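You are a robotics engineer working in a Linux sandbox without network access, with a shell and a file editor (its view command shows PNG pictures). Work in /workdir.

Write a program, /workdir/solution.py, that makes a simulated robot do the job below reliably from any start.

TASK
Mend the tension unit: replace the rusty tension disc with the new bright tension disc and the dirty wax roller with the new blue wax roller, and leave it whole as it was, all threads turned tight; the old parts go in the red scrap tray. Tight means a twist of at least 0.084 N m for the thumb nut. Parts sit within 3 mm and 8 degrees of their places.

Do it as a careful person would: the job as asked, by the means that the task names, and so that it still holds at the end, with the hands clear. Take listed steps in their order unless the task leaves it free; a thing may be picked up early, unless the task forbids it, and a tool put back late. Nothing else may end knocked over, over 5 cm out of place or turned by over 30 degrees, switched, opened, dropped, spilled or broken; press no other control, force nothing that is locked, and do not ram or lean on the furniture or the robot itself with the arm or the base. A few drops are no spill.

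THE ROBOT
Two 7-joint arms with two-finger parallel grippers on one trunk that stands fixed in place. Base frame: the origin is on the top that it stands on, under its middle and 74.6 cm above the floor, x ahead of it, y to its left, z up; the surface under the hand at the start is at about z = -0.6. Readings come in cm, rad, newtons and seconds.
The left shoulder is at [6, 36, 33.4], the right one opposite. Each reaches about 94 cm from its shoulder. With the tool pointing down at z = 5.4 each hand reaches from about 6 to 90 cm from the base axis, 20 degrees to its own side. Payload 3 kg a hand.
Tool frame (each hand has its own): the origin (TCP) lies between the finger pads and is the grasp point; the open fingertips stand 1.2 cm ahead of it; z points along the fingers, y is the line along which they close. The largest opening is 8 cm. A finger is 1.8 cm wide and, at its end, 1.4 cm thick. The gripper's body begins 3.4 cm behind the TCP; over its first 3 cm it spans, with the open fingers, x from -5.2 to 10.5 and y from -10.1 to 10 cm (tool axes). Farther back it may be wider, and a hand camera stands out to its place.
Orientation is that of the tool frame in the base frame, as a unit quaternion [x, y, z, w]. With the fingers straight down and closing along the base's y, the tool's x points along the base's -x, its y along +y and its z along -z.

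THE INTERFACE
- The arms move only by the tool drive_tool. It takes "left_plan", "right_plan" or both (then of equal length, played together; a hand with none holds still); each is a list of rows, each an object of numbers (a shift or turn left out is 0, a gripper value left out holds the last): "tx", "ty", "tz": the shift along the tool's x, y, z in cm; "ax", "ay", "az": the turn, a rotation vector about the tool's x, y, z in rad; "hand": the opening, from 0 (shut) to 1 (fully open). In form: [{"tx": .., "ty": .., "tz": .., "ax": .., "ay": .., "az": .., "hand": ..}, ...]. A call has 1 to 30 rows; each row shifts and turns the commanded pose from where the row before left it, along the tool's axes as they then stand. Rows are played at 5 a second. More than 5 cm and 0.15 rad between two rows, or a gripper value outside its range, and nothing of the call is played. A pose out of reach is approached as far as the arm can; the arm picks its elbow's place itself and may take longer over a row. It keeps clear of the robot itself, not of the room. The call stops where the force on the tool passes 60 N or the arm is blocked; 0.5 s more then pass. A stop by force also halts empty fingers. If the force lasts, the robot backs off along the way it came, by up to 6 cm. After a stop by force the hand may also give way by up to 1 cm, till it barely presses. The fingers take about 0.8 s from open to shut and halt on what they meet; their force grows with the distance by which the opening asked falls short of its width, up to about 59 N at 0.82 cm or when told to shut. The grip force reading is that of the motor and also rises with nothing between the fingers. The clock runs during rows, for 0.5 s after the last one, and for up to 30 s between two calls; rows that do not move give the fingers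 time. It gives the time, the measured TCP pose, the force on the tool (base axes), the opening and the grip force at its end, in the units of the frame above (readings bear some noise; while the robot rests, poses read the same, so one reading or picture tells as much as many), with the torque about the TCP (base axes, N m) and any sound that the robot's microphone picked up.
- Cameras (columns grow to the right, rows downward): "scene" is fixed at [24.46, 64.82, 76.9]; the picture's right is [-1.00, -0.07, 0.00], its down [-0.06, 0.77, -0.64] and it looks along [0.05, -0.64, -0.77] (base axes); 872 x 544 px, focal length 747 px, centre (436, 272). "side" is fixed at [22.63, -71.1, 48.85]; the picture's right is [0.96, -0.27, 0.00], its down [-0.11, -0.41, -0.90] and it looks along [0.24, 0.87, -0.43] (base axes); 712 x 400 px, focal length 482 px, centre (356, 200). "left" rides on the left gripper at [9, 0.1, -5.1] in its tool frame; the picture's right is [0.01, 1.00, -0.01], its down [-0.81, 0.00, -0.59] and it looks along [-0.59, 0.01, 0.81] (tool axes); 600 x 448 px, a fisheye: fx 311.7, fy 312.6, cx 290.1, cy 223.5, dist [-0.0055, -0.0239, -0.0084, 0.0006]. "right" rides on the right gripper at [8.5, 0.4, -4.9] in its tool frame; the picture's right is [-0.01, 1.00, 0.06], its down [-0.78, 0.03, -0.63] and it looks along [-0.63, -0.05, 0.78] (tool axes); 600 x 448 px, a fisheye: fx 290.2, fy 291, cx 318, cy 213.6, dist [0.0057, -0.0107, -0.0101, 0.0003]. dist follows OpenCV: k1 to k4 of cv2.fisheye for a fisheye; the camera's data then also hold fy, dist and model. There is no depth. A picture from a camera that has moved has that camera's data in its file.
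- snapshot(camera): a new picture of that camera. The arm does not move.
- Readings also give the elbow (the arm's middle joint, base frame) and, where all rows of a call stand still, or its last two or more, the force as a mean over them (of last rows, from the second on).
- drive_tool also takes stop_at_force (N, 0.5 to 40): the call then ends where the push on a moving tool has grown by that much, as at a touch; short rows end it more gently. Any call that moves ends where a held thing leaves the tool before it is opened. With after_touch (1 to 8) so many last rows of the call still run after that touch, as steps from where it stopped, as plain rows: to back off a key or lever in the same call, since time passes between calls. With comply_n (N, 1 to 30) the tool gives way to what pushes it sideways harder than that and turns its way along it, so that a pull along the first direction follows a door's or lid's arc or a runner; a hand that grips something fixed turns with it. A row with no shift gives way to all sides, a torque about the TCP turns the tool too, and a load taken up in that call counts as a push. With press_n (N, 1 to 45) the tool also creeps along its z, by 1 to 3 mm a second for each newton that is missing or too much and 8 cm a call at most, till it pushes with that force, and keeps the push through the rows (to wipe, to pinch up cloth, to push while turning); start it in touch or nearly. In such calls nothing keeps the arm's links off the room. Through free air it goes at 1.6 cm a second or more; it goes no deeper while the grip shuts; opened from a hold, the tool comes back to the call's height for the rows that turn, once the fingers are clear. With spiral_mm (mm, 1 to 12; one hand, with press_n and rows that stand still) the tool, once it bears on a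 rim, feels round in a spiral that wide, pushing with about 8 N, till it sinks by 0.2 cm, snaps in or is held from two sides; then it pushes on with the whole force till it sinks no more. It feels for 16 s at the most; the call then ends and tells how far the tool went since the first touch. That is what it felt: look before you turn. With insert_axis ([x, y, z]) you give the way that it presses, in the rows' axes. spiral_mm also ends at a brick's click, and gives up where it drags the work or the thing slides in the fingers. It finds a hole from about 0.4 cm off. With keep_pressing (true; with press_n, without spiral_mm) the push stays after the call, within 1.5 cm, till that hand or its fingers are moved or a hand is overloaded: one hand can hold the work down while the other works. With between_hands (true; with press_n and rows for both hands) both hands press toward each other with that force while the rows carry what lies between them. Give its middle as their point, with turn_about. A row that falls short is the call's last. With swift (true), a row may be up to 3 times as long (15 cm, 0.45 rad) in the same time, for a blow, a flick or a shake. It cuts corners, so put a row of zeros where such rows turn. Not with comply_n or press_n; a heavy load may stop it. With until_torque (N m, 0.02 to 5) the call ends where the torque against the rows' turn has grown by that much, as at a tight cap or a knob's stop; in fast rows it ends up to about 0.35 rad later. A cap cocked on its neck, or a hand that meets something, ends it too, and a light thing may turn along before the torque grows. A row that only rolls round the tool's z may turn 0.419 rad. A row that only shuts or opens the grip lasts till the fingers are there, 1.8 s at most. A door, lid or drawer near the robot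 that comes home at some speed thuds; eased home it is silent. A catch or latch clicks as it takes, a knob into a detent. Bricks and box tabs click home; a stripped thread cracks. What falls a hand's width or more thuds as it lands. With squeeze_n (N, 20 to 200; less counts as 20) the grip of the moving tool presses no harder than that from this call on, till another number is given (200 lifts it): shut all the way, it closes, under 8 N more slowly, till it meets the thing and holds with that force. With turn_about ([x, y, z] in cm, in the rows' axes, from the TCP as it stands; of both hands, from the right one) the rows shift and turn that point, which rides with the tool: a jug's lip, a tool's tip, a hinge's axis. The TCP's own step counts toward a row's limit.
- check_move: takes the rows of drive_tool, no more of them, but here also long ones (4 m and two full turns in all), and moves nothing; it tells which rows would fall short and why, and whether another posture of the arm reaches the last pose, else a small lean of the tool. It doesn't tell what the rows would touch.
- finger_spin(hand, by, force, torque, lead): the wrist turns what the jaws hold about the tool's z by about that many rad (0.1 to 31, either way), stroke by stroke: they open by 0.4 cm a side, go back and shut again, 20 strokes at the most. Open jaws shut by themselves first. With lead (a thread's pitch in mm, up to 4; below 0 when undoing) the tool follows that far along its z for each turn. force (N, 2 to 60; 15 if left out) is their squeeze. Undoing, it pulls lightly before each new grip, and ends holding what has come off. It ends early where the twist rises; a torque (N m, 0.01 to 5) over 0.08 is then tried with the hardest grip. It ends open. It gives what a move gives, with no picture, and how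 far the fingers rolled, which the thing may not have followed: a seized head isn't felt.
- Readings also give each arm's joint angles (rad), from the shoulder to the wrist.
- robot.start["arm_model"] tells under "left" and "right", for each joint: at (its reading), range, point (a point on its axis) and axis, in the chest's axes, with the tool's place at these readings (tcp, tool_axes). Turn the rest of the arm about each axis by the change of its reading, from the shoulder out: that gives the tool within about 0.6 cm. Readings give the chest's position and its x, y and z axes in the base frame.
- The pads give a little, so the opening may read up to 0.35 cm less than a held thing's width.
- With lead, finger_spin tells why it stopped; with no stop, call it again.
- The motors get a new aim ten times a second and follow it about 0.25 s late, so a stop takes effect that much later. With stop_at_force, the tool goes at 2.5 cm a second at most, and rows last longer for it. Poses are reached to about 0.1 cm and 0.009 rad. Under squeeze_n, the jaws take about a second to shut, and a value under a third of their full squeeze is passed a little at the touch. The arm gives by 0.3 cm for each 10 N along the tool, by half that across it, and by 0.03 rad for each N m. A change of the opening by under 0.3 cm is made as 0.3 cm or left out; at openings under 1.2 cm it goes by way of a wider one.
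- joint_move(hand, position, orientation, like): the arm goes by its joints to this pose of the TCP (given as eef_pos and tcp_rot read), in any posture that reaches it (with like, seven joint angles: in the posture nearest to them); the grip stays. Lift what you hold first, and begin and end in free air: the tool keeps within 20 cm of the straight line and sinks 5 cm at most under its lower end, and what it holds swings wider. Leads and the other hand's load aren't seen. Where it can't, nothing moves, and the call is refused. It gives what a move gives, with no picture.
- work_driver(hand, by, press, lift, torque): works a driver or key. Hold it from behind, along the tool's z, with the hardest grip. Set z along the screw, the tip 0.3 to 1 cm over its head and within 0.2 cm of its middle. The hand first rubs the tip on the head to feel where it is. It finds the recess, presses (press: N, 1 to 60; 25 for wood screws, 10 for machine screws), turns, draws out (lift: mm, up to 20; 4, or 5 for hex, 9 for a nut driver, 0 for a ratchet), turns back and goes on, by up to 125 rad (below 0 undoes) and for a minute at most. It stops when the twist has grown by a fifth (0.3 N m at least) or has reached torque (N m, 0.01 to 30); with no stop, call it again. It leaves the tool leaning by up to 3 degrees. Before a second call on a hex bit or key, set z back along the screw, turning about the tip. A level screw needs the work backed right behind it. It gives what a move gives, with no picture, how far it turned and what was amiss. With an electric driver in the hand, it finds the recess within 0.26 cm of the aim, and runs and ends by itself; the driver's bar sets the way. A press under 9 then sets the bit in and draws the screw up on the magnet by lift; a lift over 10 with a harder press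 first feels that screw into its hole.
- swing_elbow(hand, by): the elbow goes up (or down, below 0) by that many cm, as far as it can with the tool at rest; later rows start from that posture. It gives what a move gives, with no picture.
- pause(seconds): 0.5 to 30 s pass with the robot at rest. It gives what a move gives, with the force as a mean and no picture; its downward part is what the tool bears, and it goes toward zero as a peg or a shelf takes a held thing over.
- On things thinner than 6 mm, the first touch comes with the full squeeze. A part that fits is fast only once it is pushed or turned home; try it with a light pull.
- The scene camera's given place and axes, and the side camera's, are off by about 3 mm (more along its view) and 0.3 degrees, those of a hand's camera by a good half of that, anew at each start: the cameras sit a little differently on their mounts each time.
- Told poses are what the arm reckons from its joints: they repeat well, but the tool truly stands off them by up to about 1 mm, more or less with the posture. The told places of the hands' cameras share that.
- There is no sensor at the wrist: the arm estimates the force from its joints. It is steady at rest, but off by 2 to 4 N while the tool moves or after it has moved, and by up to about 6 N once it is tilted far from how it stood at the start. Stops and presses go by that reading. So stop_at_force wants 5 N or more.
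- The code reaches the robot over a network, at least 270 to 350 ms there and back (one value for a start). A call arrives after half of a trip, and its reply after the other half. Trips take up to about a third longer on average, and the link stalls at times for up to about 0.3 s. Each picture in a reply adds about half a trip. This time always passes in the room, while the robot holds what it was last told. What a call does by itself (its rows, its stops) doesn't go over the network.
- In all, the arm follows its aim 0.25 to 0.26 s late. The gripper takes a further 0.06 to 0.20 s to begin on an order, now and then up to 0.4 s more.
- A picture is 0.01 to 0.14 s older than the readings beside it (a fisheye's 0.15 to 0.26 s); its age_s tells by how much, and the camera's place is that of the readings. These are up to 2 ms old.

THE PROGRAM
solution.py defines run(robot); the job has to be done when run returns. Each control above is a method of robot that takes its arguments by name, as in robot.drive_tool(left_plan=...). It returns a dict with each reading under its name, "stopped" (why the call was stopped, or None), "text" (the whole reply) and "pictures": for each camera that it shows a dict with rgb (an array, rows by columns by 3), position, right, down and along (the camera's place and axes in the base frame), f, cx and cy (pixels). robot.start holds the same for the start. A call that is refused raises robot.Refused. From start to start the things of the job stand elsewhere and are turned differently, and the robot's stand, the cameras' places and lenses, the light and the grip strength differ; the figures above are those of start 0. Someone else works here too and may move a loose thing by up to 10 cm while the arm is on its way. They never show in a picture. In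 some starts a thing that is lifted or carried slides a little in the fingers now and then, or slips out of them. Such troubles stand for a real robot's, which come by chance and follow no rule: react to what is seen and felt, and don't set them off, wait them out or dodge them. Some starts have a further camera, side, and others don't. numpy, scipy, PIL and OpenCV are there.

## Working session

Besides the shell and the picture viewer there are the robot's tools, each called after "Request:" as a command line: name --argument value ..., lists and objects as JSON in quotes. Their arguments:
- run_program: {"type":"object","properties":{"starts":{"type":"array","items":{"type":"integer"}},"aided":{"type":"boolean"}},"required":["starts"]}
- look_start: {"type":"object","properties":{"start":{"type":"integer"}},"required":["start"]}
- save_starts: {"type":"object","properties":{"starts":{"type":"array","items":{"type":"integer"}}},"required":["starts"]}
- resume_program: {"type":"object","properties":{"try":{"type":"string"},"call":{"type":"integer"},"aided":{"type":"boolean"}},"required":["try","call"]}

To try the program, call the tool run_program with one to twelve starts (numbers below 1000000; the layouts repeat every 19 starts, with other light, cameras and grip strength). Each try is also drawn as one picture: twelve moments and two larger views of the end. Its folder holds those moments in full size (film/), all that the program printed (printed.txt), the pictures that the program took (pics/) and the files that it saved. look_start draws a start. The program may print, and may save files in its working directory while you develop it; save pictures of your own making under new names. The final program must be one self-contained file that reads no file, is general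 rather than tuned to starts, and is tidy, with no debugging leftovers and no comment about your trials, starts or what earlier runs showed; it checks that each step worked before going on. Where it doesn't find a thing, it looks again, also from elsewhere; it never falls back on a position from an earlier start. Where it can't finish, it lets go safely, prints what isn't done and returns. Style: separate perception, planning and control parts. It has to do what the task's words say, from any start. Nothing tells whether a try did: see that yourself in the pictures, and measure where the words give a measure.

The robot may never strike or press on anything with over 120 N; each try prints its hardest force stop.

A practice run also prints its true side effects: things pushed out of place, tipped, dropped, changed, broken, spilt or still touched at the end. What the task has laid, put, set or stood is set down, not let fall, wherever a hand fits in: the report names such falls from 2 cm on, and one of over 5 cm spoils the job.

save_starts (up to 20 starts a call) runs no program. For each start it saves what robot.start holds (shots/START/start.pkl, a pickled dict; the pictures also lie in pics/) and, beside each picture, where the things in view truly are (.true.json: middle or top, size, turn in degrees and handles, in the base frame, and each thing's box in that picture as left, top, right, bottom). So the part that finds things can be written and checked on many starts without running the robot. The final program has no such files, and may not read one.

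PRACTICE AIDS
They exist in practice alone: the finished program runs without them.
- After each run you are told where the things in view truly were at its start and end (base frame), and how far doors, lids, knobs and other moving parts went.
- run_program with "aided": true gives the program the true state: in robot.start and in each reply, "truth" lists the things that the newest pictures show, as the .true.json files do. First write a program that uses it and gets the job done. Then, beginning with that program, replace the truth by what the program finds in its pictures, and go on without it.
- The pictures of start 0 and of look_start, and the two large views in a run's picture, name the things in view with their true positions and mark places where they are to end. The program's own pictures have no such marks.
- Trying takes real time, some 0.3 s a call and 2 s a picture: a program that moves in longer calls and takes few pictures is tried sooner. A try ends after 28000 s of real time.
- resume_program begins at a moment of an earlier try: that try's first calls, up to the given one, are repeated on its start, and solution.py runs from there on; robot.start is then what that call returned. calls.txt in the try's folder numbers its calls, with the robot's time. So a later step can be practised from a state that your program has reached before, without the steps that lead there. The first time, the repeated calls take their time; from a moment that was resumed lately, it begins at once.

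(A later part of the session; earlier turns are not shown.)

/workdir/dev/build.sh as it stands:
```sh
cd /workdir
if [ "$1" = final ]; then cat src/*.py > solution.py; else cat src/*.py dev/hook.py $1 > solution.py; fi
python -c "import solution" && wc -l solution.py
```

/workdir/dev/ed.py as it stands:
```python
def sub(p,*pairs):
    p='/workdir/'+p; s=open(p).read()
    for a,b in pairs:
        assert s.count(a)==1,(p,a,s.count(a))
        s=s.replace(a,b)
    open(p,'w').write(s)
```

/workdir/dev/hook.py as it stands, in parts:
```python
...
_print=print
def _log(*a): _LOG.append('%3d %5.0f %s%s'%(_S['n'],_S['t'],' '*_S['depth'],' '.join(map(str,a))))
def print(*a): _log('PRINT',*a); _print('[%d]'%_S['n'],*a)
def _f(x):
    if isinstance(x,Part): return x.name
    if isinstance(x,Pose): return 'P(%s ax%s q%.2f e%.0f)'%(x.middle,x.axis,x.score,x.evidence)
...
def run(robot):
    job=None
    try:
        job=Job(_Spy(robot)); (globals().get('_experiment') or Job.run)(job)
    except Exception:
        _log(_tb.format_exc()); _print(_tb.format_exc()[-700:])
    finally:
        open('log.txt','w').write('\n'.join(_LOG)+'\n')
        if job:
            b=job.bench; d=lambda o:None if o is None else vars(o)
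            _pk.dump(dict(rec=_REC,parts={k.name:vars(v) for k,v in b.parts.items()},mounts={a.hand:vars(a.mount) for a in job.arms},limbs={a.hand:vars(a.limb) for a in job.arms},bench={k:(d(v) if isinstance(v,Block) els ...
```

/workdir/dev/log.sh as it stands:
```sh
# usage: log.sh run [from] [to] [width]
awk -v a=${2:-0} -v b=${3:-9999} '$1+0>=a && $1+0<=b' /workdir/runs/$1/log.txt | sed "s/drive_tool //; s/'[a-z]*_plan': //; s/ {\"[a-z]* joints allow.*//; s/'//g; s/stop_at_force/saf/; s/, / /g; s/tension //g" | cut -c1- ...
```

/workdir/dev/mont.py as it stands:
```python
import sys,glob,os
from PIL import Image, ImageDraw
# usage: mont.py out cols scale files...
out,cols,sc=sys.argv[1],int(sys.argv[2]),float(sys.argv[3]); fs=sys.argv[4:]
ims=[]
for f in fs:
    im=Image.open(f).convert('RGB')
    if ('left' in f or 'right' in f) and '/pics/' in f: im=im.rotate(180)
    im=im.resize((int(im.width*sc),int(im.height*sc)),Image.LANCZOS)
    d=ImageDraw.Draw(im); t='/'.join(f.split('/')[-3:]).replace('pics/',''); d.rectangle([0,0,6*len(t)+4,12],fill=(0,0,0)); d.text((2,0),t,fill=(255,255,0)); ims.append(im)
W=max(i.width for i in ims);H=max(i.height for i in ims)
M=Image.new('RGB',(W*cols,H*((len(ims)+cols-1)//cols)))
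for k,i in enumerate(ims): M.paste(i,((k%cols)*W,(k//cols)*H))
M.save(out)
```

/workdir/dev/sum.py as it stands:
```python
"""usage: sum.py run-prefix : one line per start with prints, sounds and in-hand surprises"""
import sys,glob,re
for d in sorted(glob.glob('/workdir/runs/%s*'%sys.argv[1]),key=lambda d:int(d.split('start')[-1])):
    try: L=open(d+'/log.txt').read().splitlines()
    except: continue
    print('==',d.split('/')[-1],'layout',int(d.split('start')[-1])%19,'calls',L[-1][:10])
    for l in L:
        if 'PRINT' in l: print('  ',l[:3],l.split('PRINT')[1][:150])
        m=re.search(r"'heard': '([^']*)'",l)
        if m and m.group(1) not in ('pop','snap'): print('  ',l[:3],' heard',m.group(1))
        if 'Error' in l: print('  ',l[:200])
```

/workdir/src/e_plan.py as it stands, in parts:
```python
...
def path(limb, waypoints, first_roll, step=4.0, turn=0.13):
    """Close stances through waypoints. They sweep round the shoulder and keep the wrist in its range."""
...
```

```bash
cd /workdir && cat src/e_plan.py src/f_arm.py; cat dev/data.py dev/ed.py
```

```text
# ------------------------------------------------------------------------------------------
# Planning
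# ------------------------------------------------------------------------------------------

FINGERTIP = 1.2       # from the TCP to the ends of the fingers
WRIST = 21.0          # from the TCP back to the wrist
FOREARM = ((-5, 0, -9), (-3.5, -3.5, -9), (-3.5, 3.5, -9), (0, -6, -8), (0, 6, -8), (9, -6, -5), (9, 4, -6),
           (9, 13, -4), (17, -6, 0), (17, 12, 1))    # its underside: inward, to the left and up from the wrist
LOOK_PITCH = -0.45    # at this pitch the camera looks nearly straight down
YAWS = np.arange(24) * np.pi / 12


@dataclass
class Stance:
    """A pose of a tool."""
    tcp: np.ndarray
    axes: np.ndarray

    @property
    def yaw(self):
        ahead = -swing(self.axes[:, 2], -UP) @ self.axes[:, 0]
        return float(np.arctan2(ahead[1], ahead[0]))

    def shifted(self, shift):
        return Stance(self.tcp + shift, self.axes)

    def raised(self, height):
        return self.shifted(UP * height)

    def at_least(self, z):
        return self.raised(max(z - self.tcp[2], 0.0))

    def backed(self, distance):
        return self.shifted(-distance * self.axes[:, 2])

    def local(self, pose):
        return pose.moved(self.axes.T, -self.axes.T @ self.tcp)

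    def world(self, pose):
        return pose.moved(self.axes, self.tcp)


@dataclass
class Limb:
    """The build of an arm, as far as planning needs it."""
    shoulder: np.ndarray
    roll_range: tuple
    camera: np.ndarray

    def polar(self, point):
        return gap(point, self.shoulder), float(np.arctan2(*(point - self.shoulder)[1::-1]))

    def roll(self, stance):
        """About where the last joint stands in a stance."""
        middle = np.mean(self.roll_range)
        return middle + wrapped(self.polar(stance.tcp)[1] - stance.yaw - middle)

    def strain(self, stance):
        """0 for an easy stance, rising toward the ends of the arm's range; infinite beyond them."""
        roll = self.roll(stance)
        spare = min(roll - self.roll_range[0], self.roll_range[1] - roll)
        wrist = stance.backed(WRIST).tcp
        stretch, to_neighbour = gap(wrist, self.shoulder), gap(wrist, self.shoulder * [1, -1, 1])
        if spare < 0.3 or not 26 < stretch < 76 or to_neighbour < 17:
            return np.inf
        return (0.25 * abs(roll) + max(0.8 - spare, 0) + 0.1 * max(abs(stretch - 52) - 19, 0)
                + 0.4 * max(20 - to_neighbour, 0))

    def hand_points(self, opening):
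        """Points on the underside of the hand in the tool's frame, the fingertips first."""
        fingers = [(x, sign * (opening / 2 + out), z)
                   for out, z in ((0, FINGERTIP), (0.7, FINGERTIP), (1.4, FINGERTIP), (1.7, 0.3), (2.2, -0.6),
                                  (3.0, -1.6), (4.0, -2.6))
                   for x in (-0.9, 0, 0.9) for sign in (-1, 1)]
        body = [(x, y, z) for x, z in ((-3.3, -4.6), (-2.1, -3.4), (0, -3.4), (2.1, -3.4), (3.3, -4.6))
                for y in np.linspace(-10.2, 10.2, 15)]
        box = [(x, y, z) for x, z in ((-5.2, -4.2), (-4.0, -4.2), (-9.5, -11.0)) for y in (-2.2, -1.1, 0, 1.1, 2.2)]
        camera = [self.camera + (x, y, 0.4) for x in (-2, -0.7, 0.7, 2) for y in (-2.2, -0.7, 0.7, 2.2)]
        return np.array(fingers + body + box + camera)

    def clearance(self, stances, opening, blocks):
        """For each stance, about how far hand and forearm stay from the blocks."""
        tcps, axes = np.array([s.tcp for s in stances]), np.array([s.axes for s in stances])
        hand = self.hand_points(opening)
        wrists = tcps - WRIST * axes[:, :, 2]
        inward = unit((self.shoulder - wrists) * [1, 1, 0])
        forearm = [wrists + back * inward + left * np.cross(inward, UP) + UP * up for back, left, up in FOREARM]
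        points = np.concatenate([tcps[:, None] + hand @ axes.transpose(0, 2, 1), np.stack(forearm, 1)], 1)
        tips = np.append(hand[:, 2] == FINGERTIP, np.zeros(len(forearm)))    # these may rest on things
        return np.min([np.maximum(block.beside(points), (block.above(points) + 0.25 * tips) * (1 + 6 * tips)).min(1)
                       for block in blocks], 0)


def cruise_height(bench):
    """A height of the TCP at which a held part passes over the unit."""
    return bench.table - TABLE_LEVEL * bench.scale + 4.0


def path(limb, waypoints, first_roll, step=4.0, turn=0.13):
    """Close stances through waypoints. They sweep round the shoulder and keep the wrist in its range."""
    stances = []
    rolls = [first_roll] + [limb.roll(stance) for stance in waypoints[1:]]
    for k, (start, goal) in enumerate(zip(waypoints, waypoints[1:])):
        if abs(wrapped(goal.yaw - start.yaw)) < 0.2 and gap(start.tcp, goal.tcp) < 3:
            rolls[k + 1] = rolls[k] + wrapped(rolls[k + 1] - rolls[k])
        ends = np.array([[*limb.polar(s.tcp), s.tcp[2], roll, *s.axes[:, 2]]
                         for s, roll in ((start, rolls[k]), (goal, rolls[k + 1]))])
        change = ends[1] - ends[0]
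        length = np.linalg.norm([change[0], change[1] * ends[:, 0].max(), change[2]])
        angle = abs(change[1] - change[3]) + 1.2 * angle_between(start.axes[:, 2], goal.axes[:, 2])
        count = int(max(length / step, angle / turn)) + 1
        for share in np.arange(1, count + 1) / count:
            radius, bearing, z, roll, *pointing = ends[0] + share * change
            stances.append(Stance(at_height(limb.shoulder + radius * heading(bearing), z),
                                  swing(-UP, unit(np.array(pointing))) @ downward(bearing - roll)))
    return stances


def route(limb, bench, start, first_roll, goal):
    """Waypoints from a stance to the cruising height over a goal that keep off the tall things."""
    low = cruise_height(bench)
    up, over = start.at_least(low), goal.at_least(low)
    routes = [[up, over]]
    if bench.plate is not None:
        hub = [bench.plate.middle[0] + 2, (up.tcp[1] + over.tcp[1]) / 2, max(up.tcp[2], over.tcp[2])]
        radius, bearing = limb.polar(np.array(hub))
        hub = at_height(limb.shoulder + max(radius, 32) * heading(bearing), hub[2])
        routes.append([up, Stance(hub, downward(bearing)), over])
    routes += [[up, up.at_least(z), over.at_least(z), over] for z in (low + 8, low + 16, low + 24)]
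    margins = [limb.clearance(path(limb, waypoints, first_roll, 2.0), 8.0, bench.tall_blocks()).min()
               for waypoints in routes]
    return routes[int(np.argmax(np.minimum(margins, min(2.5, max(margins) - 0.2))))]


def ranked(limb, bench, options, opening, without=None, least=0.25):
    """The stances among (stance, cost) options that the arm can take and come to, the best first."""
    options = [(stance, cost + limb.strain(stance)) for stance, cost in options]
    options = [option for option in options if np.isfinite(option[1])]
    if not options:
        return []
    stances, costs = zip(*options)
    blocks = bench.blocks(without)
    room = np.minimum(limb.clearance(stances, opening, blocks),
                      limb.clearance([stance.backed(2.5) for stance in stances], opening, blocks))
    return [stances[k] for k in np.argsort(costs - 1.2 * np.minimum(room, 2.0)) if room[k] > least]


def overlooks(limb, bench, point, z):
    """Stances at about the height z from which the camera looks straight down on a point."""
    options = []
    for yaw in YAWS:
        axes = downward(yaw, LOOK_PITCH)
        for rise in (0, 5, 10, 16):
            for ahead in (2, -3, 7):
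                tcp = at_height(point - axes @ limb.camera - ahead * heading(yaw), z + rise)
                options.append((Stance(tcp, axes), 0.15 * rise + 0.1 * abs(ahead - 2)))
    return ranked(limb, bench, options, 8.0, least=1.5)


def side_looks(limb, bench, point, yaw):
    """Stances, near a heading if it can be, from which the camera sees a point aslant."""
    options = [(Stance(at_height(point - short * heading(yaw + turn), cruise_height(bench) + rise),
                       downward(yaw + turn)), abs(wrapped(turn)) + 0.15 * rise + 0.1 * abs(short - 3))
               for turn in YAWS for rise in (0, 5, 10) for short in (3, 0, 7)]
    return ranked(limb, bench, options, 8.0, least=1.5)


def grasp_stance(part, pose, closing, lean=0.0):
    """The grasp across the part along a closing direction, with the fingers leaning off its axis."""
    top = pose.axis if pose.axis[2] > -0.3 else -pose.axis
    closing = unit(closing - top * (closing @ top))
    pointing = turned(closing * lean) @ -top
    depth = (part.reach - part.height / 2) * pose.scale
    return Stance(pose.middle + pointing * (depth - FINGERTIP),
                  np.column_stack([np.cross(closing, pointing), closing, pointing]))


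def grasps(limb, bench, part, pose, opening, least):
    """Ways to take a part that leave some least room round the hand, the best first."""
    leans, offsets = ([0.0], [0.0]) if bench.is_at_post(part, pose.middle) else (np.arange(-7, 8) * 0.22, (0, -0.4, 0.4))
    options = []
    for yaw in YAWS[np.abs(np.cos(YAWS) * pose.axis[0] + np.sin(YAWS) * pose.axis[1]) < 0.6]:
        for lean in leans:
            stance = grasp_stance(part, pose, heading(yaw), lean)
            options += [(stance.shifted(offset * stance.axes[:, 0]), 3 * abs(lean) + bool(lean) + 2 * bool(offset))
                        for offset in offsets if stance.axes[2, 2] < -0.65]
    return ranked(limb, bench, options, opening, part, least)


def handover_stance(limb):
    """Where a hand holds a part out to the other hand, with its fingers level."""
    return Stance(np.array([33.0, 0.0, 32.0]), swing(-UP, np.array([0, -np.sign(limb.shoulder[1]), 0])) @ downward(0.0))


def carrying(held, axes, middle):
    """The stance nearest to some tool axes that stands a held part upright with its middle at a point."""
    axis = axes @ held.axis
    axes = swing(axis, UP if axis[2] >= 0 else -UP) @ axes
    return Stance(middle - axes @ held.middle, axes)


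def squared(held, axes, target):
    """As carrying, to a target pose, with the square hole turned as the target's."""
    stance = carrying(held, axes, target.middle)
    if target.side is None:
        return stance
    side = stance.axes @ held.side
    turn = wrapped(np.arctan2(np.cross(side, target.side)[2], side @ target.side), np.pi / 2)
    return carrying(held, turned(UP * turn) @ stance.axes, target.middle)


def is_handy(part, held):
    """Whether a part sits in the fingers so that it can be put on its post."""
    upright = abs(held.axis[2]) if part.two_sided else -held.axis[2]
    if part is NUT:
        return upright > np.cos(0.09) and abs(held.middle[0]) < 0.25
    return upright > np.cos(0.3) and abs(held.middle[0]) < 0.75


def is_upside_down(part, held):
    return not part.two_sided and held.axis[2] > 0.3


def seatings(limb, bench, part, held):
    """Stances that bring a held part to its seat, the best first."""
    seat = bench.seat(part)
    options = [(squared(held, downward(yaw), seat), 0.0) for yaw in (YAWS if seat.side is None else YAWS[::6])]
    return ranked(limb, bench, options, 2 * part.radius * bench.scale + 1.0, part, least=0.0)


def lowering(part, held, axes, spot):
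    """The stance with some tool axes in which a held part, or else the fingers, touch the ground at a spot."""
    pose = held.moved(axes, 0.0)
    lowest = min(pose.middle[2] - part.half_height(pose), FINGERTIP * axes[2, 2] - 0.9 * abs(axes[2, 0]))
    return Stance(spot - at_height(pose.middle, lowest), axes)


def lowerings(limb, bench, part, held, spots):
    """Stances that lay a held part on one of some (spot, cost), as level as the hand allows; the best first."""
    level = wrapped(np.arctan2(-held.axis[0], -held.axis[2]), 2 * np.pi if held.axis[2] < 0.3 else np.pi)
    pitches = {float(np.clip(level, -limit, limit)) for limit in (0.0, 0.25, 0.45, 0.6, 0.78)}
    options = [(lowering(part, held, downward(yaw, pitch), spot), cost + 6 * abs(pitch - level))
               for spot, cost in spots for yaw in YAWS for pitch in pitches]
    return ranked(limb, bench, options, 2 * part.radius * bench.scale + 1.0, part, least=0.0)


def free_spots(bench, part, limbs):
    """Roomy places on the table near the part's post that all the given arms reach, with their costs."""
    grid = level_grid(at_height(bench.post(part), bench.table), 26, 1.0).reshape(-1, 3)
    room = np.min([block.beside(grid) - (3 if block.top > bench.table + 12 else 0)
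                   for block in bench.blocks(part) if block.top > bench.table + 0.1]
                  + [np.linalg.norm((grid - spot)[:, :2], axis=1) for spot in bench.shunned], 0)
    cost = 0.05 * np.linalg.norm(grid - bench.post(part), axis=1) - 0.5 * np.minimum(room, 7.0)
    for limb in limbs:
        cost += 0.4 * np.maximum(np.abs(np.linalg.norm((grid - limb.shoulder)[:, :2], axis=1) - 50) - 16, 0)
    spots = []
    for k in np.argsort(cost):
        if room[k] > 3.5 and len(spots) < 5 and all(gap(grid[k], spot) > 4 for spot, _ in spots):
            spots.append((grid[k], cost[k]))
    return spots


def tray_spots(bench):
    """Places on the tray's floor that no other part takes up, with their costs."""
    spots = []
    for along in (-2.8, 2.8, -4.0, 4.0, -1.6, 1.6):
        for across in (0.0, -1.5, 1.5):
            spot = at_height(bench.tray.point(along, across), bench.table + TRAY_FLOOR)
            if all(gap(spot, pose.middle) > 5.0 for pose in bench.parts.values()):
                doubts = sum(gap(spot, other) < 2.5 for other in bench.shunned)
                spots.append((spot, abs(abs(along) - 2.8) + abs(across) + 3 * doubts))
    return spots


# ------------------------------------------------------------------------------------------
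# Control
# ------------------------------------------------------------------------------------------

TOUCH = 6.0    # N; a push that has grown by this much counts as a touch
GIVE = 0.04    # how far the arm and the work give for each newton


class Arm:
    """Moves one arm, works its fingers and takes its camera's pictures."""

    def __init__(self, robot, hand):
        self.robot, self.hand = robot, hand
        self.part = self.held = None    # what the fingers hold, and its pose in the tool's frame
        self.snapped = False            # whether the last sound of the cap was that of its going home
        self._read(robot.start)
        self.mount = Mount(robot.start["pictures"][hand], self.stance.tcp, self.stance.axes)
        model = robot.start["arm_model"][hand]
        shoulder = robot.start["chest position"] + np.array(model["point"][1]) @ robot.start["chest axes"]
        self.limb = Limb(shoulder, tuple(model["range"][6]), self.mount.place)

    def _read(self, reply):
        self.stance = Stance(np.array(reply[self.hand + "_eef_pos"], float),
                             Rotation.from_quat(reply[self.hand + "_tcp_rot"]).as_matrix())
        self.opening = reply[self.hand + "_gripper_width"]
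        self.force = np.array(reply[self.hand + "_wrist_force"], float)
        self.last_joint = reply[self.hand + "_joint angles"][6]
        sounds = str(reply.get("heard"))
        if "snap" in sounds or "pop" in sounds:
            self.snapped = sounds.rfind("snap") > sounds.rfind("pop")
        return reply

    @property
    def roll(self):
        return self.last_joint + wrapped(self.limb.roll(self.stance) - self.last_joint)

    def _rows(self, stances):
        rows = []
        for start, goal in zip([self.stance] + stances, stances):
            step = [*start.axes.T @ (goal.tcp - start.tcp), *Rotation.from_matrix(start.axes.T @ goal.axes).as_rotvec()]
            rows.append(dict(zip(("tx", "ty", "tz", "ax", "ay", "az"), map(float, step))))
        return rows

    def drive(self, rows, **options):
        """Plays rows; gives why they were stopped, or None."""
        for first in range(0, len(rows), 30):
            plan = {self.hand + "_plan": rows[first:first + 30]}
            stopped = self._read(self.robot.drive_tool(**plan, **options))["stopped"]
            if stopped:
                self._read(self.robot.pause(seconds=0.5))
            if self.part and (self.opening < 2 * self.part.radius - 1.2 or "left the tool" in str(stopped)):
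                part, self.part = self.part, None
                raise Slipped(part, self.stance.world(self.held))
            if stopped:
                return stopped
        return None

    def reaches(self, waypoints):
        """Whether the robot finds all of a way through waypoints in reach."""
        rows = self._rows(path(self.limb, [self.stance] + waypoints, self.roll, 14.0, 0.8))
        try:
            return "fall short" not in self.robot.check_move(**{self.hand + "_plan": rows})["text"]
        except self.robot.Refused:
            return False

    def move(self, *waypoints, step=4.0, opening=None):
        """Goes through waypoints in free air."""
        rows = self._rows(path(self.limb, [self.stance, *waypoints], self.roll, min(step, 2.5) if self.part else step))
        if opening is not None:
            rows[-1]["hand"] = opening / 8
        stopped = self.drive(rows + [{}])
        goal = waypoints[-1]
        if stopped or np.linalg.norm(self.stance.tcp - goal.tcp) > 1.2 or np.abs(self.stance.axes - goal.axes).max() > 0.1:
            raise Mishap(f"the {self.hand} hand did not get where it was sent ({stopped})")

    def creep(self, goal, step=0.5, force=TOUCH):
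        """Goes toward a goal till it touches something; gives how far it stayed short."""
        rows = self._rows(path(self.limb, [self.stance, goal], self.roll, step, 0.05))
        stopped = self.drive(rows, stop_at_force=force)
        return float(np.linalg.norm(goal.tcp - self.stance.tcp)) if stopped else 0.0

    def press(self, force, **options):
        """Pushes straight down with a force, and takes the push off again."""
        axis = [float(v) for v in self.stance.axes.T @ -UP]
        if not self.drive([{}] * 5, press_n=force, insert_axis=axis, **options):
            self.drive(self._rows([self.stance.raised(GIVE * force * share) for share in (0.4, 0.7, 1.0)]))

    def open_to(self, opening):
        self.part = None
        self.drive([{"hand": min(opening / 8, 1.0)}, {}])

    def shut(self, squeeze):
        self.drive([{"hand": 0.0}, {}, {}], squeeze_n=squeeze)

    def grip(self, part, held, squeeze):
        """Closes on a part that is expected at a pose in the tool's frame."""
        opening = self.opening
        self.shut(squeeze)
        if abs(self.opening + 0.1 - 2 * part.radius * held.scale) > 0.45:
            self.open_to(max(opening, self.opening + 0.6))
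            raise Mishap(f"the fingers did not close on the {part.name}")
        self.part, self.held = part, replace(held, middle=held.middle * [1, 0, 1])

    def spin(self, **options):
        """Turns what is between the fingers, stroke by stroke; gives why that ended."""
        return self._read(self.robot.finger_spin(hand=self.hand, **options))["stopped"] or ""

    def look(self):
        picture = self.robot.snapshot(camera=self.hand)["pictures"][self.hand]
        view = View(picture, self.mount, self.opening, self.part is not None)
        self.stance = Stance(view.tcp, view.axes)
        return view


import pickle, glob, numpy as np, json
def tour(s):
    f=glob.glob('/workdir/runs/01[01]_start%d/tour.pkl'%s)[0]
    return pickle.load(open(f,'rb'))
def start(s):
    return pickle.load(open('/workdir/shots/%d/start.pkl'%s,'rb'))
def mont(ims,cols,out,labels=None):
    from PIL import Image, ImageDraw
    ims=[Image.fromarray(np.ascontiguousarray(i)) for i in ims]
    W=max(i.width for i in ims);H=max(i.height for i in ims)
    M=Image.new('RGB',(W*cols,H*((len(ims)+cols-1)//cols)))
    d=ImageDraw.Draw(M)
    for k,i in enumerate(ims):
        x,y=(k%cols)*W,(k//cols)*H; M.paste(i,(x,y))
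        if labels: t=str(labels[k]); d.rectangle([x,y,x+6*len(t)+4,y+12],fill=(0,0,0)); d.text((x+2,y),t,fill=(255,255,0))
    M.save(out)
def loadpic(f):
    from PIL import Image
    p=json.load(open(f.replace('.png','.json'))); p={k:(np.array(v) if isinstance(v,list) else v) for k,v in p.items()}
    p['rgb']=np.array(Image.open(f).convert('RGB')); return p
def lib(*names,**over):
    import types
    m=types.ModuleType('lib'); import sys; sys.modules['lib']=m
    m.__dict__.update(over)
    for f in sorted(glob.glob('/workdir/src/*.py')):
        if not names or f.split('/')[-1][0] in names[0]: exec(compile(open(f).read(),f,'exec'),m.__dict__)
    return m
def views(L,s,hand,mount=None):
    from scipy.spatial.transform import Rotation as Rot
    d=tour(s); out=[]
    for l in d['log']:
        if l['hand']!=hand: continue
        r=l['read']; mount=mount or L.Mount(l['pic'],np.array(r[hand+'_eef_pos']),Rot.from_quat(r[hand+'_tcp_rot']).as_matrix()); v=L.View(l['pic'],mount,r[hand+'_gripper_width']); v.tag=l['tag']; out.append(v)
    [v.tones for v in out if v.tag=='survey']
    return out,d['truth']
def calib(L,s,h):
    """dot calibration, with the height tied to the truth"""
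    from scipy import ndimage
    from scipy.optimize import least_squares
    V,T=views(L,s,h); top=np.r_[T['thumb nut']['centre'][:2],(T['thumb nut']['foot_top_z'][1]+T['thumb nut']['centre'][2]+0.585)/2]
    def dot(v,guess):
        for it in range(2):
            G=L.level_grid(guess,0.7,0.02); l=np.exp(v.tones_at(G)[...,2])
            m=ndimage.binary_fill_holes(L.largest_patch(l>(np.percentile(l,40)+np.percentile(l,94))/2)); guess=G[m].mean(0)
        return v.project(guess)
    W=[v for v in V if v.tag=='nut']; D=[dot(v,top) for v in W]; m=V[0].mount
    def res(x):
        m.shift,m.turn=x[3:6],x[6:9]
        return np.concatenate([(v.project(x[:3])-d)/0.6 for v,d in zip(W,D)]+[x[3:6]/0.15,x[6:]/0.003,[(x[2]-top[2])/0.01]])
    r=least_squares(res,np.r_[top,np.zeros(6)],x_scale=[1]*6+[.03]*3); res(r.x)
    return V,T,r.x[:3]
def draw(L,part,pose,v,half=70,out=240):
    import cv2
    u,w=v.project(pose.middle); k=out/(2*half)
    M=np.array([[-k,0,out/2+k*u],[0,-k,out/2+k*w]])
    im=cv2.warpAffine(v.rgb,M,(out,out),flags=cv2.INTER_CUBIC).clip(0,255).astype(np.uint8)
    P,_=L.outline(part,pose,v)
    if len(P):
        for q in v.project(P)@M[:,:2].T+M[:,2]: cv2.circle(im,(int(q[0]*16),int(q[1]*16)),14,(255,0,255),-1,cv2.LINE_AA,4)
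    return im
def profile_map(L,items,R,H):
    """items: (view, foot, scale); mean edge support on far, side and near arcs"""
    out=np.zeros((len(H),len(R),3))
    for v,foot,s in items:
        d=v.eye-foot; a0=np.arctan2(d[1],d[0])
        for k,A in enumerate((np.pi+np.linspace(-1.35,1.35,18),np.linspace(0,6.28,36),np.linspace(-1.25,1.25,18))):
            o=np.c_[np.cos(a0+A),np.sin(a0+A),0*A]; t=np.cross([0,0,1],o)
            for i,h in enumerate(H):
                P=(foot+s*(R[:,None,None]*o+[0,0,h])).reshape(-1,3); D=np.tile(t,(len(R),1))
                px=v.project(P); n=L.unit(v.project(P+1e-3*D)-px)[:,::-1]*[1,-1]
                pl,st=L.edges_across(v,px,n,2,2)
                out[i,:,k]+=(st*np.exp(-(pl/0.6)**2/2)).max(1).reshape(len(R),-1).mean(1)
    return out/len(items)
def peaks(M,R,H,thr=0.3):
    from scipy import ndimage
    for k,n in enumerate(('far','all','near')):
        m=M[...,k]; I,J=np.nonzero((m==ndimage.maximum_filter(m,5))&(m>thr))
        print(n,sorted([(round(m[i,j],2).item(),round(R[j],2).item(),round(H[i],2).item()) for i,j in zip(I,J)],reverse=True)[:8])
def oldviews(L):
    V,T,top=calib(L,0,'left'); v0=V[0]; out={}
    for f in sorted(glob.glob('/workdir/runs/00[56]_start0/pics/*.png')):
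        p=loadpic(f)
        out[int(f[-12:-9])]=L.View(p,v0.mount,5.0)
    return out,top
def state(L,run):
    """bench, limbs and views of a logged run"""
    d=pickle.load(open('/workdir/runs/%s/state.pkl'%run,'rb'))
    b=L.Bench(d['bench']['shoulders'])
    for k,v in d['bench'].items(): setattr(b,k,L.Block(**v) if isinstance(v,dict) and 'middle' in v else v)
    names={p.name:p for p in vars(L).values() if isinstance(p,L.Part)}
    b.parts={names[k]:L.Pose(**v) for k,v in d.get('parts',{}).items()}
    limbs={h:L.Limb(**v) for h,v in d['limbs'].items()}
    mounts={}
    for h,v in d['mounts'].items():
        m=L.Mount.__new__(L.Mount); m.__dict__.update(v); mounts[h]=m
    files=sorted(f for f in glob.glob('/workdir/runs/%s/pics/*.png'%run) if not f.split('/')[-1].startswith('000'))
    class Views(dict):
        def __missing__(s,n):
            k=[r['n'] for r in d['rec']].index(n); r=d['rec'][k]
            v=L.View(loadpic(files[k]),mounts[r['hand']],r['opening'],r['loaded']); v.rec=r; v.file=files[k]; s[n]=v; return v
    V=Views(); V.rec=d['rec']
    return b,limbs,V
def sub(p,*pairs):
    p='/workdir/'+p; s=open(p).read()
    for a,b in pairs:
        assert s.count(a)==1,(p,a,s.count(a))
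        s=s.replace(a,b)
    open(p,'w').write(s)
```

```bash
cd /workdir && python dev/sum.py 016 | cut -c1-130 | awk '!s[$0]++' | head -90
```

```text
== 016_start21 layout 2 calls 502  1289 
   103  Trying again: the bright tension disc slipped out of the fingers.
   276  Trying again: the blue wax roller did not go on its post as it was held.
   301  Trying again: the blue wax roller did not go on its post as it was held.
   326  Trying again: the blue wax roller did not go on its post as it was held.
   351  Trying again: the blue wax roller did not go on its post as it was held.
   376  Trying again: the blue wax roller did not go on its post as it was held.
   401  Trying again: the blue wax roller did not go on its post as it was held.
   426  Trying again: the blue wax roller did not go on its post as it was held.
   451  Trying again: the blue wax roller did not go on its post as it was held.
   476  Trying again: the blue wax roller did not go on its post as it was held.
   501  Trying again: the blue wax roller did not go on its post as it was held.
   501  Stopped, as the blue wax roller did not go on its post as it was held. Not done: fit the new roller; press the cap back on
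== 016_start22 layout 3 calls 356  1242 
   116  Trying again: the bright tension disc did not go on its post as it was held.
   275  Trying again: the blue wax roller did not go on its post as it was held.
   355  The tension unit is mended.
== 016_start23 layout 4 calls 419  1010 
   193  Trying again: the thumb nut did not go on its post as it was held.
   218  Trying again: the thumb nut did not go on its post as it was held.
   243  Trying again: the thumb nut did not go on its post as it was held.
   268  Trying again: the thumb nut did not go on its post as it was held.
   293  Trying again: the thumb nut did not go on its post as it was held.
   318  Trying again: the thumb nut did not go on its post as it was held.
   343  Trying again: the thumb nut did not go on its post as it was held.
   368  Trying again: the thumb nut did not go on its post as it was held.
   393  Trying again: the thumb nut did not go on its post as it was held.
   418  Trying again: the thumb nut did not go on its post as it was held.
   418  Stopped, as the thumb nut did not go on its post as it was held. Not done: screw the thumb nut tight; take the cap off; sc
== 016_start24 layout 5 calls 382  1203 
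   113  Trying again: the bright tension disc did not go on its post as it was held.
   249  Trying again: the blue wax roller is no longer where it was.
   305  Trying again: the blue wax roller did not go on its post as it was held.
   381  The tension unit is mended.
== 016_start25 layout 6 calls 490  1283 
   125  Trying again: the tension weight is no longer where it was.
   300  Trying again: the blue wax roller did not go on its post as it was held.
   325  Trying again: the blue wax roller did not go on its post as it was held.
   350  Trying again: the blue wax roller did not go on its post as it was held.
   375  Trying again: the blue wax roller did not go on its post as it was held.
   400  Trying again: the blue wax roller did not go on its post as it was held.
   423  Trying again: the blue wax roller met something on the way down.
   439  Trying again: the blue wax roller did not go on its post as it was held.
   464  Trying again: the blue wax roller did not go on its post as it was held.
   489  Trying again: the blue wax roller did not go on its post as it was held.
   489  Stopped, as the blue wax roller did not go on its post as it was held. Not done: fit the new roller; press the cap back on
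== 016_start27 layout 8 calls 310   960 
   309  The tension unit is mended.
== 016_start28 layout 9 calls 595  1387 
   196  Trying again: the thumb nut did not go on its post as it was held.
   221  Trying again: the thumb nut did not go on its post as it was held.
   246  Trying again: the thumb nut did not go on its post as it was held.
   271  Trying again: the thumb nut did not go on its post as it was held.
   362  Trying again: the blue wax roller did not go on its post as it was held.
   403  Trying again: the retaining cap slipped out of the fingers.
   444  Trying again: the retaining cap does not sit in its place.
   477  Trying again: the retaining cap does not sit in its place.
   510  Trying again: the retaining cap does not sit in its place.
   543  Trying again: the retaining cap does not sit in its place.
   594  The tension unit is mended.
== 016_start29 layout 10 calls 152   545 
    75  Trying again: the fingers did not close on the rusty tension disc.
   151  Stopped, as the rusty tension disc is not to be found. Not done: scrap the rusty disc; fit the new disc; put the weight ba
```

```bash
cd /workdir && sh dev/log.sh 016_start21 276 302 210
```

```text
276   888    . r {7} [22.8 2.53 12.75] F [-0.4 0.2 -1.1] Tz 0.04 w 5.35 q7 -0.218  
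276   888 PRINT Trying again: the blue wax roller did not go on its post as it was held.
276   888 > install blue wax roller
276   888  > thread_on blue wax roller
276   888   > inspect blue wax roller [23.12  2.9   0.74]
278   892    . r {11} [24.69 6.27 12.79] F [-0.6 -1.0 0.5] Tz -0.2 w 7.96 q7 -0.328  
279   892    = pose_at blue wax roller P([23.09  2.83  0.66] ax[ 0.02 -0.01  1.  ] q0.82 e46) TRUE [23.1 2.9 0.7] t0 y-87.0 @279
281   895    . r {7} [21.56 0.26 12.76] F [0.9 1.3 1.7] Tz -0.06 w 7.96 q7 -0.326  
282   895    = pose_at blue wax roller P([23.1   2.82  0.74] ax[0.01 0.01 1.  ] q0.78 e55) TRUE [23.1 2.9 0.7] t0 y-87.0 @282
282   895   = inspect  (P([23.1   2.82  0.74] ax[ 0. -0.  1.] q0.78 e55),(V279,V282)) TRUE [23.1 2.9 0.7] t0 y-87.0 @282
283   895   > reach_for right blue wax roller S([23.1   2.82  1.4 ] yaw0.79 z[-0.  0.])
284   898    . r {5} [23.14 2.82 12.78] F [-1.0 -0.7 1.0] Tz -0.14 w 6.11 q7 -0.112  
285   903    . r {18 saf: 10} [23.15 2.86 4.17] F [-0.5 0.2 2.5] Tz 0.05 w 5.65 q7 -0.386  
287   906    . r {10 saf: 6.0} [23.12 2.85 1.31] F [-0.4 0.4 2.5] Tz 0.02 w 5.65 q7 -0.483  
287   906   = reach_for  P([23.09  2.84  0.74] ax[ 0. -0.  1.] q0.72 e51) TRUE [23.1 2.9 0.7] t0 y-87.0 @287
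287   906   > take right blue wax roller
288   908    . r {3 squeeze_n: 30} [23.13 2.85 1.3] F [-0.4 0.4 2.6] Tz 0.03 w 4.26 q7 -0.483  
289   911    . r {7} [23.09 2.8 12.78] F [0.1 0.2 0.1] Tz -0.09 w 4.26 q7 -0.105  
290   911   = in_hand blue wax roller was [ 0.02 -0.    0.57] now P([-0.09 -0.05  0.61] ax[-0.01  0.01 -1.  ] q0.07 e6) TRUE [-0.12  0.04  0.69] t0
291   914   . r {2} [23.1 2.8 12.87] F [-0.6 0.6 -0.5] Tz -0.09 w 4.26 q7 -0.103  
292   915   . r {2} [23.1 2.8 12.87] F [-0.5 0.6 -0.5] Tz -0.09 w 4.26 q7 -0.103  
292   915   > lay_aside right
293   915    = in_hand blue wax roller was [0.02 0.   0.57] now P([-0.09 -0.05  0.61] ax[-0.01  0.01 -1.  ] q0.09 e7) TRUE [-0.1   0.03  0.68] t0
295   919    . r {3} [23.22 3.04 12.74] F [0.3 -0.5 0.8] Tz -0.09 w 4.26 q7 -0.094  
296   919    = in_hand blue wax roller was [ 0.02 -0.    0.57] now P([ 0.29 -0.05  1.02] ax[-0.51  0.04 -0.86] q0.07 e3) TRUE [-0.05  0.04  0.67] t0
297   924    . r {5} [23.24 2.99 4.68] F [-0.2 0.3 2.8] Tz 0.05 w 4.26 q7 -0.363  
298   927    . r {18 saf: 6.0} [23.19 3.0 1.3] F [-1.3 -0.8 3.4] Tz 0.01 w 4.26 q7 -0.459 row 15: touch 
300   930    . r {2} [23.19 3.0 1.29] F [-1.0 -0.3 2.7] Tz 0.04 w 5.35 q7 -0.459  
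301   933    . r {8} [23.21 2.98 12.79] F [-0.1 0.6 0.5] Tz -0.09 w 5.35 q7 -0.07  
301   933 PRINT Trying again: the blue wax roller did not go on its post as it was held.
301   933 > install blue wax roller
301   933  > thread_on blue wax roller
301   933   > inspect blue wax roller [23.17  2.99  0.73]
```

```bash
cd /workdir && sh dev/log.sh 016_start23 193 218 210
```

```text
193   589    . r {8} [25.36 18.9 12.29] F [-0.2 -0.7 -0.4] Tz 0.04 w 3.81 q7 0.684  
193   589 PRINT Trying again: the thumb nut did not go on its post as it was held.
193   589 > install_nut
193   589  > thread_on thumb nut
193   589   > inspect thumb nut [25.44 18.94 -0.19]
195   593    . r {11} [25.97 22.65 12.36] F [-1.5 -0.1 -0.3] Tz 0.06 w 7.96 q7 0.162  
196   593    = pose_at thumb nut P([25.47 18.95  0.01] ax[-0.03  0.01  1.  ] q0.81 e37) TRUE [25.4 19.0 -0.1] t0 y-120.0 @196
196   593    = pose_at thumb nut P([15.12 27.57 -0.6 ] ax[-0.97  0.04  0.26] q0.48 e9) TRUE [25.4 19.0 -0.1] t0 y-120.0 @196
196   593    = pose_at thumb nut P([10.54 29.72  0.02] ax[-0.47  0.6   0.65] q0.50 e12) TRUE [25.4 19.0 -0.1] t0 y-120.0 @196
196   593    = pose_at thumb nut P([33.13 18.92 -0.07] ax[ 0.89 -0.1   0.45] q0.48 e12) TRUE [25.4 19.0 -0.1] t0 y-120.0 @196
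198   598    . r {7} [24.73 16.06 12.3] F [0.3 1.5 0.9] Tz 0.11 w 7.96 q7 0.192  
199   598    = pose_at thumb nut P([25.44 18.97 -0.21] ax[0.03 0.03 1.  ] q0.77 e36) TRUE [25.4 19.0 -0.1] t0 y-120.0 @199
199   598   = inspect  (P([25.44 18.97 -0.21] ax[-0. -0.  1.] q0.77 e36),(V196,V199)) TRUE [25.4 19.0 -0.1] t0 y-120.0 @199
200   598   > reach_for right thumb nut S([25.44 18.97  0.61] yaw0.79 z[0. 0.])
201   602    . r {7} [25.4 19.01 12.34] F [-0.3 0.6 0.4] Tz -0.02 w 4.77 q7 0.681  
202   606    . r {18 saf: 10} [25.39 18.98 3.33] F [0.7 -0.6 1.3] Tz 0.0 w 4.29 q7 0.77  
204   609    . r {10 saf: 6.0} [25.44 19.06 0.67] F [-0.7 -0.5 1.3] Tz 0.17 w 4.29 q7 0.789  
204   609   = reach_for  P([25.43 18.97 -0.2 ] ax[-0.  0.  1.] q0.71 e33) TRUE [25.4 19.0 -0.1] t0 y-120.0 @204
204   609   > take right thumb nut
205   612    . r {3 squeeze_n: 40} [25.46 19.07 0.68] F [-1.1 0.0 1.8] Tz 0.12 w 2.74 q7 0.778  
206   614    . r {8} [25.43 18.99 12.24] F [0.5 0.3 1.1] Tz 0.06 w 2.74 q7 0.689  
207   614   = in_hand thumb nut was [0.07 0.   0.87] now P([0.07 0.02 0.88] ax[ 0.    0.02 -1.  ] q0.18 e8) TRUE [0.13 0.02 0.86] t0
208   617   . r {2} [25.42 19.0 12.24] F [0.7 0.1 1.0] Tz 0.04 w 2.74 q7 0.689  
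209   618   . r {2} [25.43 18.96 12.39] F [0.5 -0.2 0.5] Tz 0.04 w 2.74 q7 0.689  
209   618   > lay_aside right
210   618    = in_hand thumb nut was [0.07 0.   0.87] now P([0.08 0.01 0.88] ax[ 0.01  0.01 -1.  ] q0.24 e10) TRUE [0.14 0.03 0.77] t0
212   622    . r {3} [25.46 18.89 12.37] F [0.4 0.3 0.6] Tz 0.06 w 2.74 q7 0.688  
213   622    = in_hand thumb nut was [ 0.07 -0.    0.87] now P([0.04 0.03 0.91] ax[ 0.01  0.02 -1.  ] q0.21 e9) TRUE [ 0.08 -0.04  0.86] t0
214   625    . r {5} [25.51 18.93 4.22] F [1.7 -0.6 0.6] Tz 0.03 w 2.74 q7 0.768  
215   629    . r {19 saf: 6.0} [25.54 18.91 0.69] F [0.1 0.3 1.6] Tz 0.12 w 2.74 q7 0.794 row 17: touch 
217   632    . r {2} [25.54 18.92 0.68] F [0.2 0.9 0.7] Tz 0.17 w 3.81 q7 0.796  
218   635    . r {8} [25.53 18.86 12.31] F [0.6 0.3 0.2] Tz 0.1 w 3.81 q7 0.688  
218   635 PRINT Trying again: the thumb nut did not go on its post as it was held.
218   635 > install_nut
218   635  > thread_on thumb nut
218   635   > inspect thumb nut [25.49 18.88 -0.18]
```

```bash
cd /workdir && python - <<'E'
import sys; sys.path.insert(0,'dev')
from ed import sub
sub('dev/hook.py',("for k,v in vars(b).items() if k!='parts'}","for k,v in vars(b).items() if k not in('parts','fitted')}"),
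("def print(*a): _log('PRINT',*a); _print('[%d]'%_S['n'],*a)","def print(*a):\n    _log('PRINT',*a)\n    if not str(a[0]).startswith('Trying'): _print('[%d]'%_S['n'],str(a[0])[:110])"))
E
ls runs/016_start21/pics | grep png | wc -l; ls runs/016_start21/pics | tail -4; ls runs/016_start23/pics | tail -4; python dev/mont.py v/t.png 4 0.7 $(ls runs/016_start21/pics/*.png | tail -6 | head -4) $(ls runs/016_start23/pics/*.png | tail -6| head -4) $(ls runs/016_start25/pics/*.png | tail -6| head -4)
```

```text
114
534_right.json
534_right.png
537_right.json
537_right.png
447_right.json
447_right.png
450_right.json
450_right.png
```

View /workdir/v/t.png

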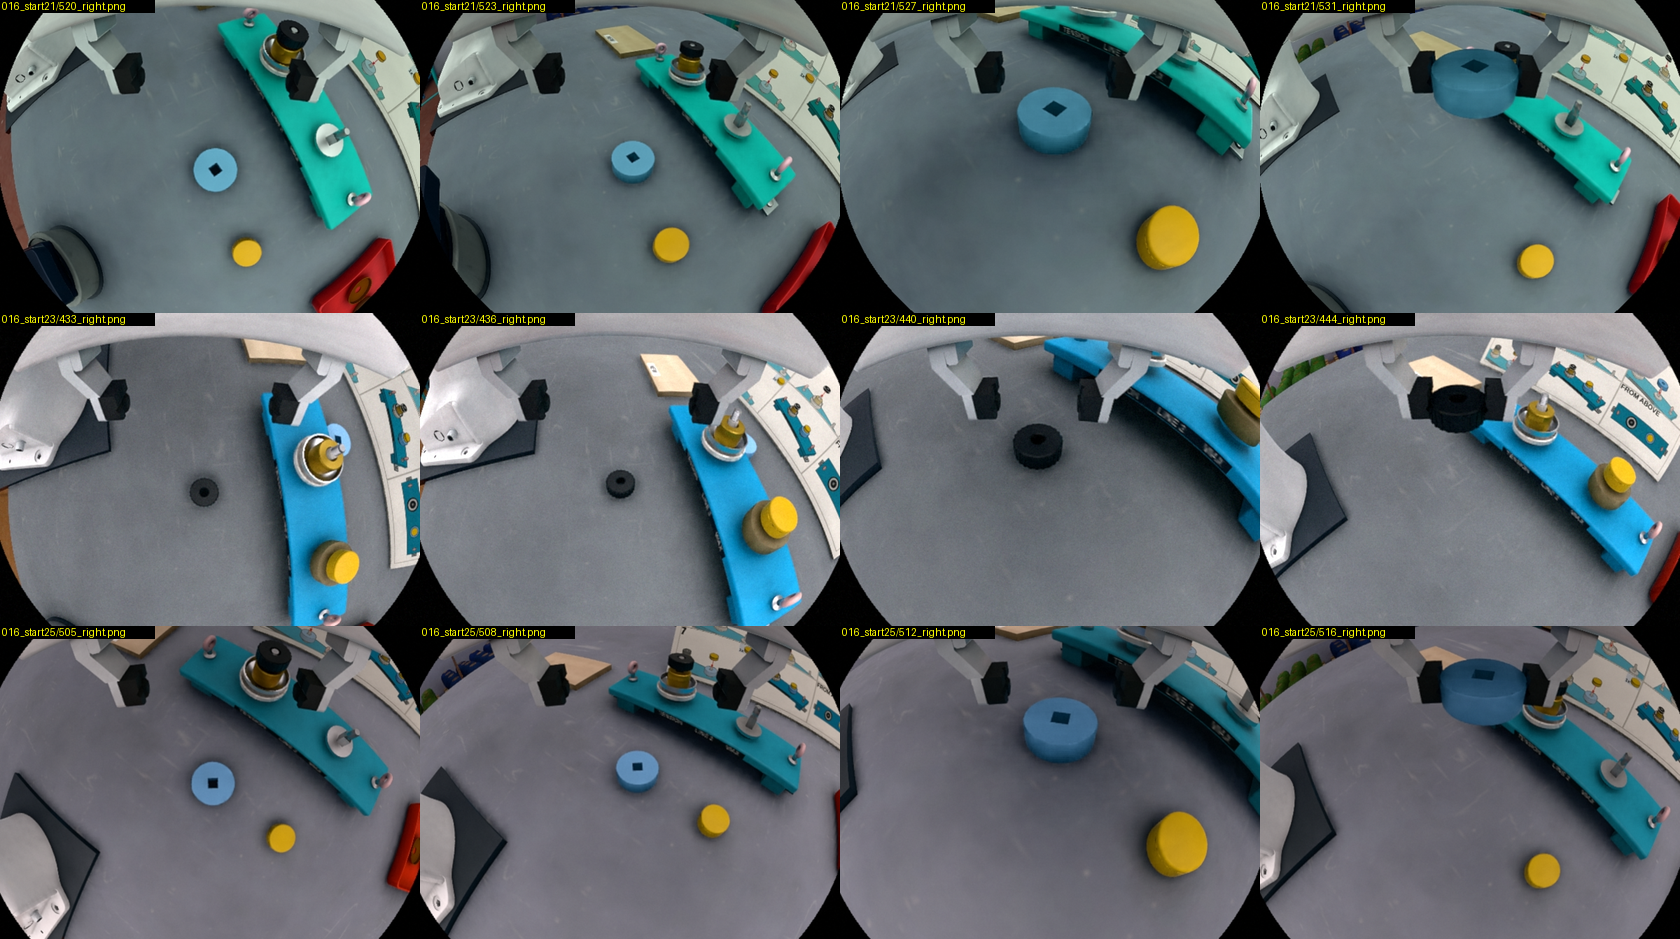

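```bash
cd /workdir && sh dev/log.sh 016_start25 414 426 200; echo; sh dev/log.sh 016_start28 462 478 220
```

```text
414  1142   = in_hand blue wax roller was [0.09 0.   0.67] now P([0.07 0.01 1.2 ] ax[-0.01  0.   -1.  ] q0.39 e29) TRUE [0.09 0.08 1.15] t0
415  1146   . r {2} [26.91 1.25 11.89] F [-1.8 -1.3 -0.7] Tz -0.3 w 4.09 q7 0.215  {stops so far: 1 the hardest at 60 N}
416  1147   . r {2} [26.91 1.25 11.89] F [-1.8 -1.4 -0.7] Tz -0.3 w 4.09 q7 0.215  {stops so far: 1 the hardest at 60 N}
416  1147   > lay_aside right
417  1147    = in_hand blue wax roller was [0.09 0.   0.67] now P([0.07 0.01 1.2 ] ax[-0.01  0.   -1.  ] q0.38 e28) TRUE [0.1  0.07 1.15] t0
419  1151    . r {3} [27.03 1.31 11.84] F [-1.9 -1.2 0.3] Tz -0.22 w 4.09 q7 0.218  {stops so far: 1 the hardest at 60 N}
420  1151    = in_hand blue wax roller was [0.09 0.   0.67] now P([0.07 0.01 1.2 ] ax[-0.01 -0.   -1.  ] q0.40 e29) TRUE [0.1  0.02 1.24] t0
421  1155    . r {5} [27.07 1.3 4.02] F [-1.2 -1.4 1.3] Tz 0.06 w 4.09 q7 0.578  {stops so far: 1 the hardest at 60 N}
422  1158    . r {18 saf: 6.0} [27.05 1.25 1.5] F [-1.8 -1.8 1.2] Tz 0.03 w 4.06 q7 0.658 row 12: touch {stops so far: 1 the hardest at 60 N}
423  1160 PRINT Trying again: the blue wax roller met something on the way down.
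423  1160 > install blue wax roller
423  1160  > thread_on blue wax roller
424  1160   = in_hand blue wax roller was [0.09 0.   0.67] now P([-0.02  0.01  1.72] ax[ 0.01  0.   -1.  ] q0.53 e36) TRUE [0.06 0.04 1.69] t0
426  1166   . r {13} [39.09 10.2 11.87] F [-0.9 -2.6 0.1] Tz -0.11 w 4.06 q7 -0.267  {stops so far: 1 the hardest at 60 N}
426  1166   > line_up right S([39.05 10.18  5.79] yaw1.64 z[-0.   -0.01])

462  1177    = in_hand retaining cap was [ 0.21 -0.01  0.3 ] now P([ 0.19 -0.02  0.3 ] ax[-0.08 -0.   -1.  ] q0.73 e26) TRUE [ 0.32 -0.02  0.39] t5
463  1179    . r {4} [35.39 0.92 8.3] F [-0.8 -0.1 -1.8] Tz 0.02 w 2.76 q7 0.312  
463  1179   = line_up  S([35.34  0.89  6.8 ] yaw0.79 z[0.06 0.05]) TRUE [35.2 0.8 7.9] t4 y-91.0 @463
464  1181   . r {6 saf: 6.0} [35.33 0.85 7.47] F [0.5 0.8 -0.9] Tz -0.02 w 2.76 q7 0.323  
465  1183   . r {5 saf: 6.0} [35.39 0.87 7.0] F [-0.4 0.1 0.9] Tz 0.0 w 2.76 q7 0.33 row 4: touch 
466  1184  = thread_on  6.80 TRUE [35.2 0.7 6.6] t4 y-91.0 @466
467  1186  . r {8 saf: 14} [35.4 0.89 7.0] F [-1.0 -0.3 1.2] Tz -0.06 w 2.76 q7 0.33 row 5: touch 
469  1190  . r {11 saf: 26} [35.4 0.89 7.03] F [-0.5 0.4 0.5] Tz -0.08 w 2.76 q7 0.328 row 8: touch 
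471  1194  . r {15 saf: 40} [35.35 0.89 6.83] F [0.0 -0.1 0.3] Tz -0.03 w 2.76 q7 0.326 row 9: touch {heard: snap}
473  1196  . r {2} [35.33 0.9 6.83] F [-0.7 0.4 -1.7] Tz -0.09 w 3.85 q7 0.342  
474  1198  . r {5} [35.29 0.79 12.49] F [0.0 1.7 -0.5] Tz -0.16 w 3.85 q7 0.232  
474  1198  > check_seat retaining cap
474  1198   > inspect_post retaining cap
476  1200    . r {3} [33.06 -1.39 12.45] F [-1.5 1.0 -1.8] Tz -0.13 w 7.96 q7 0.166  
477  1200    = pose_on_post retaining cap P([35.47  0.96  6.15] ax[0.04 0.04 1.  ] q0.85 e32) TRUE [35.2 0.7 6.4] t0 y-91.0 @477
477  1200   = inspect_post  P([35.47  0.96  6.15] ax[ 0. -0.  1.] q0.85 e32) TRUE [35.2 0.7 6.4] t0 y-91.0 @477
477  1200 PRINT Trying again: the retaining cap does not sit in its place.
477  1200 > install_cap
477  1200  > thread_on retaining cap
477  1200   > inspect retaining cap [35.24  0.76  6.52]
```

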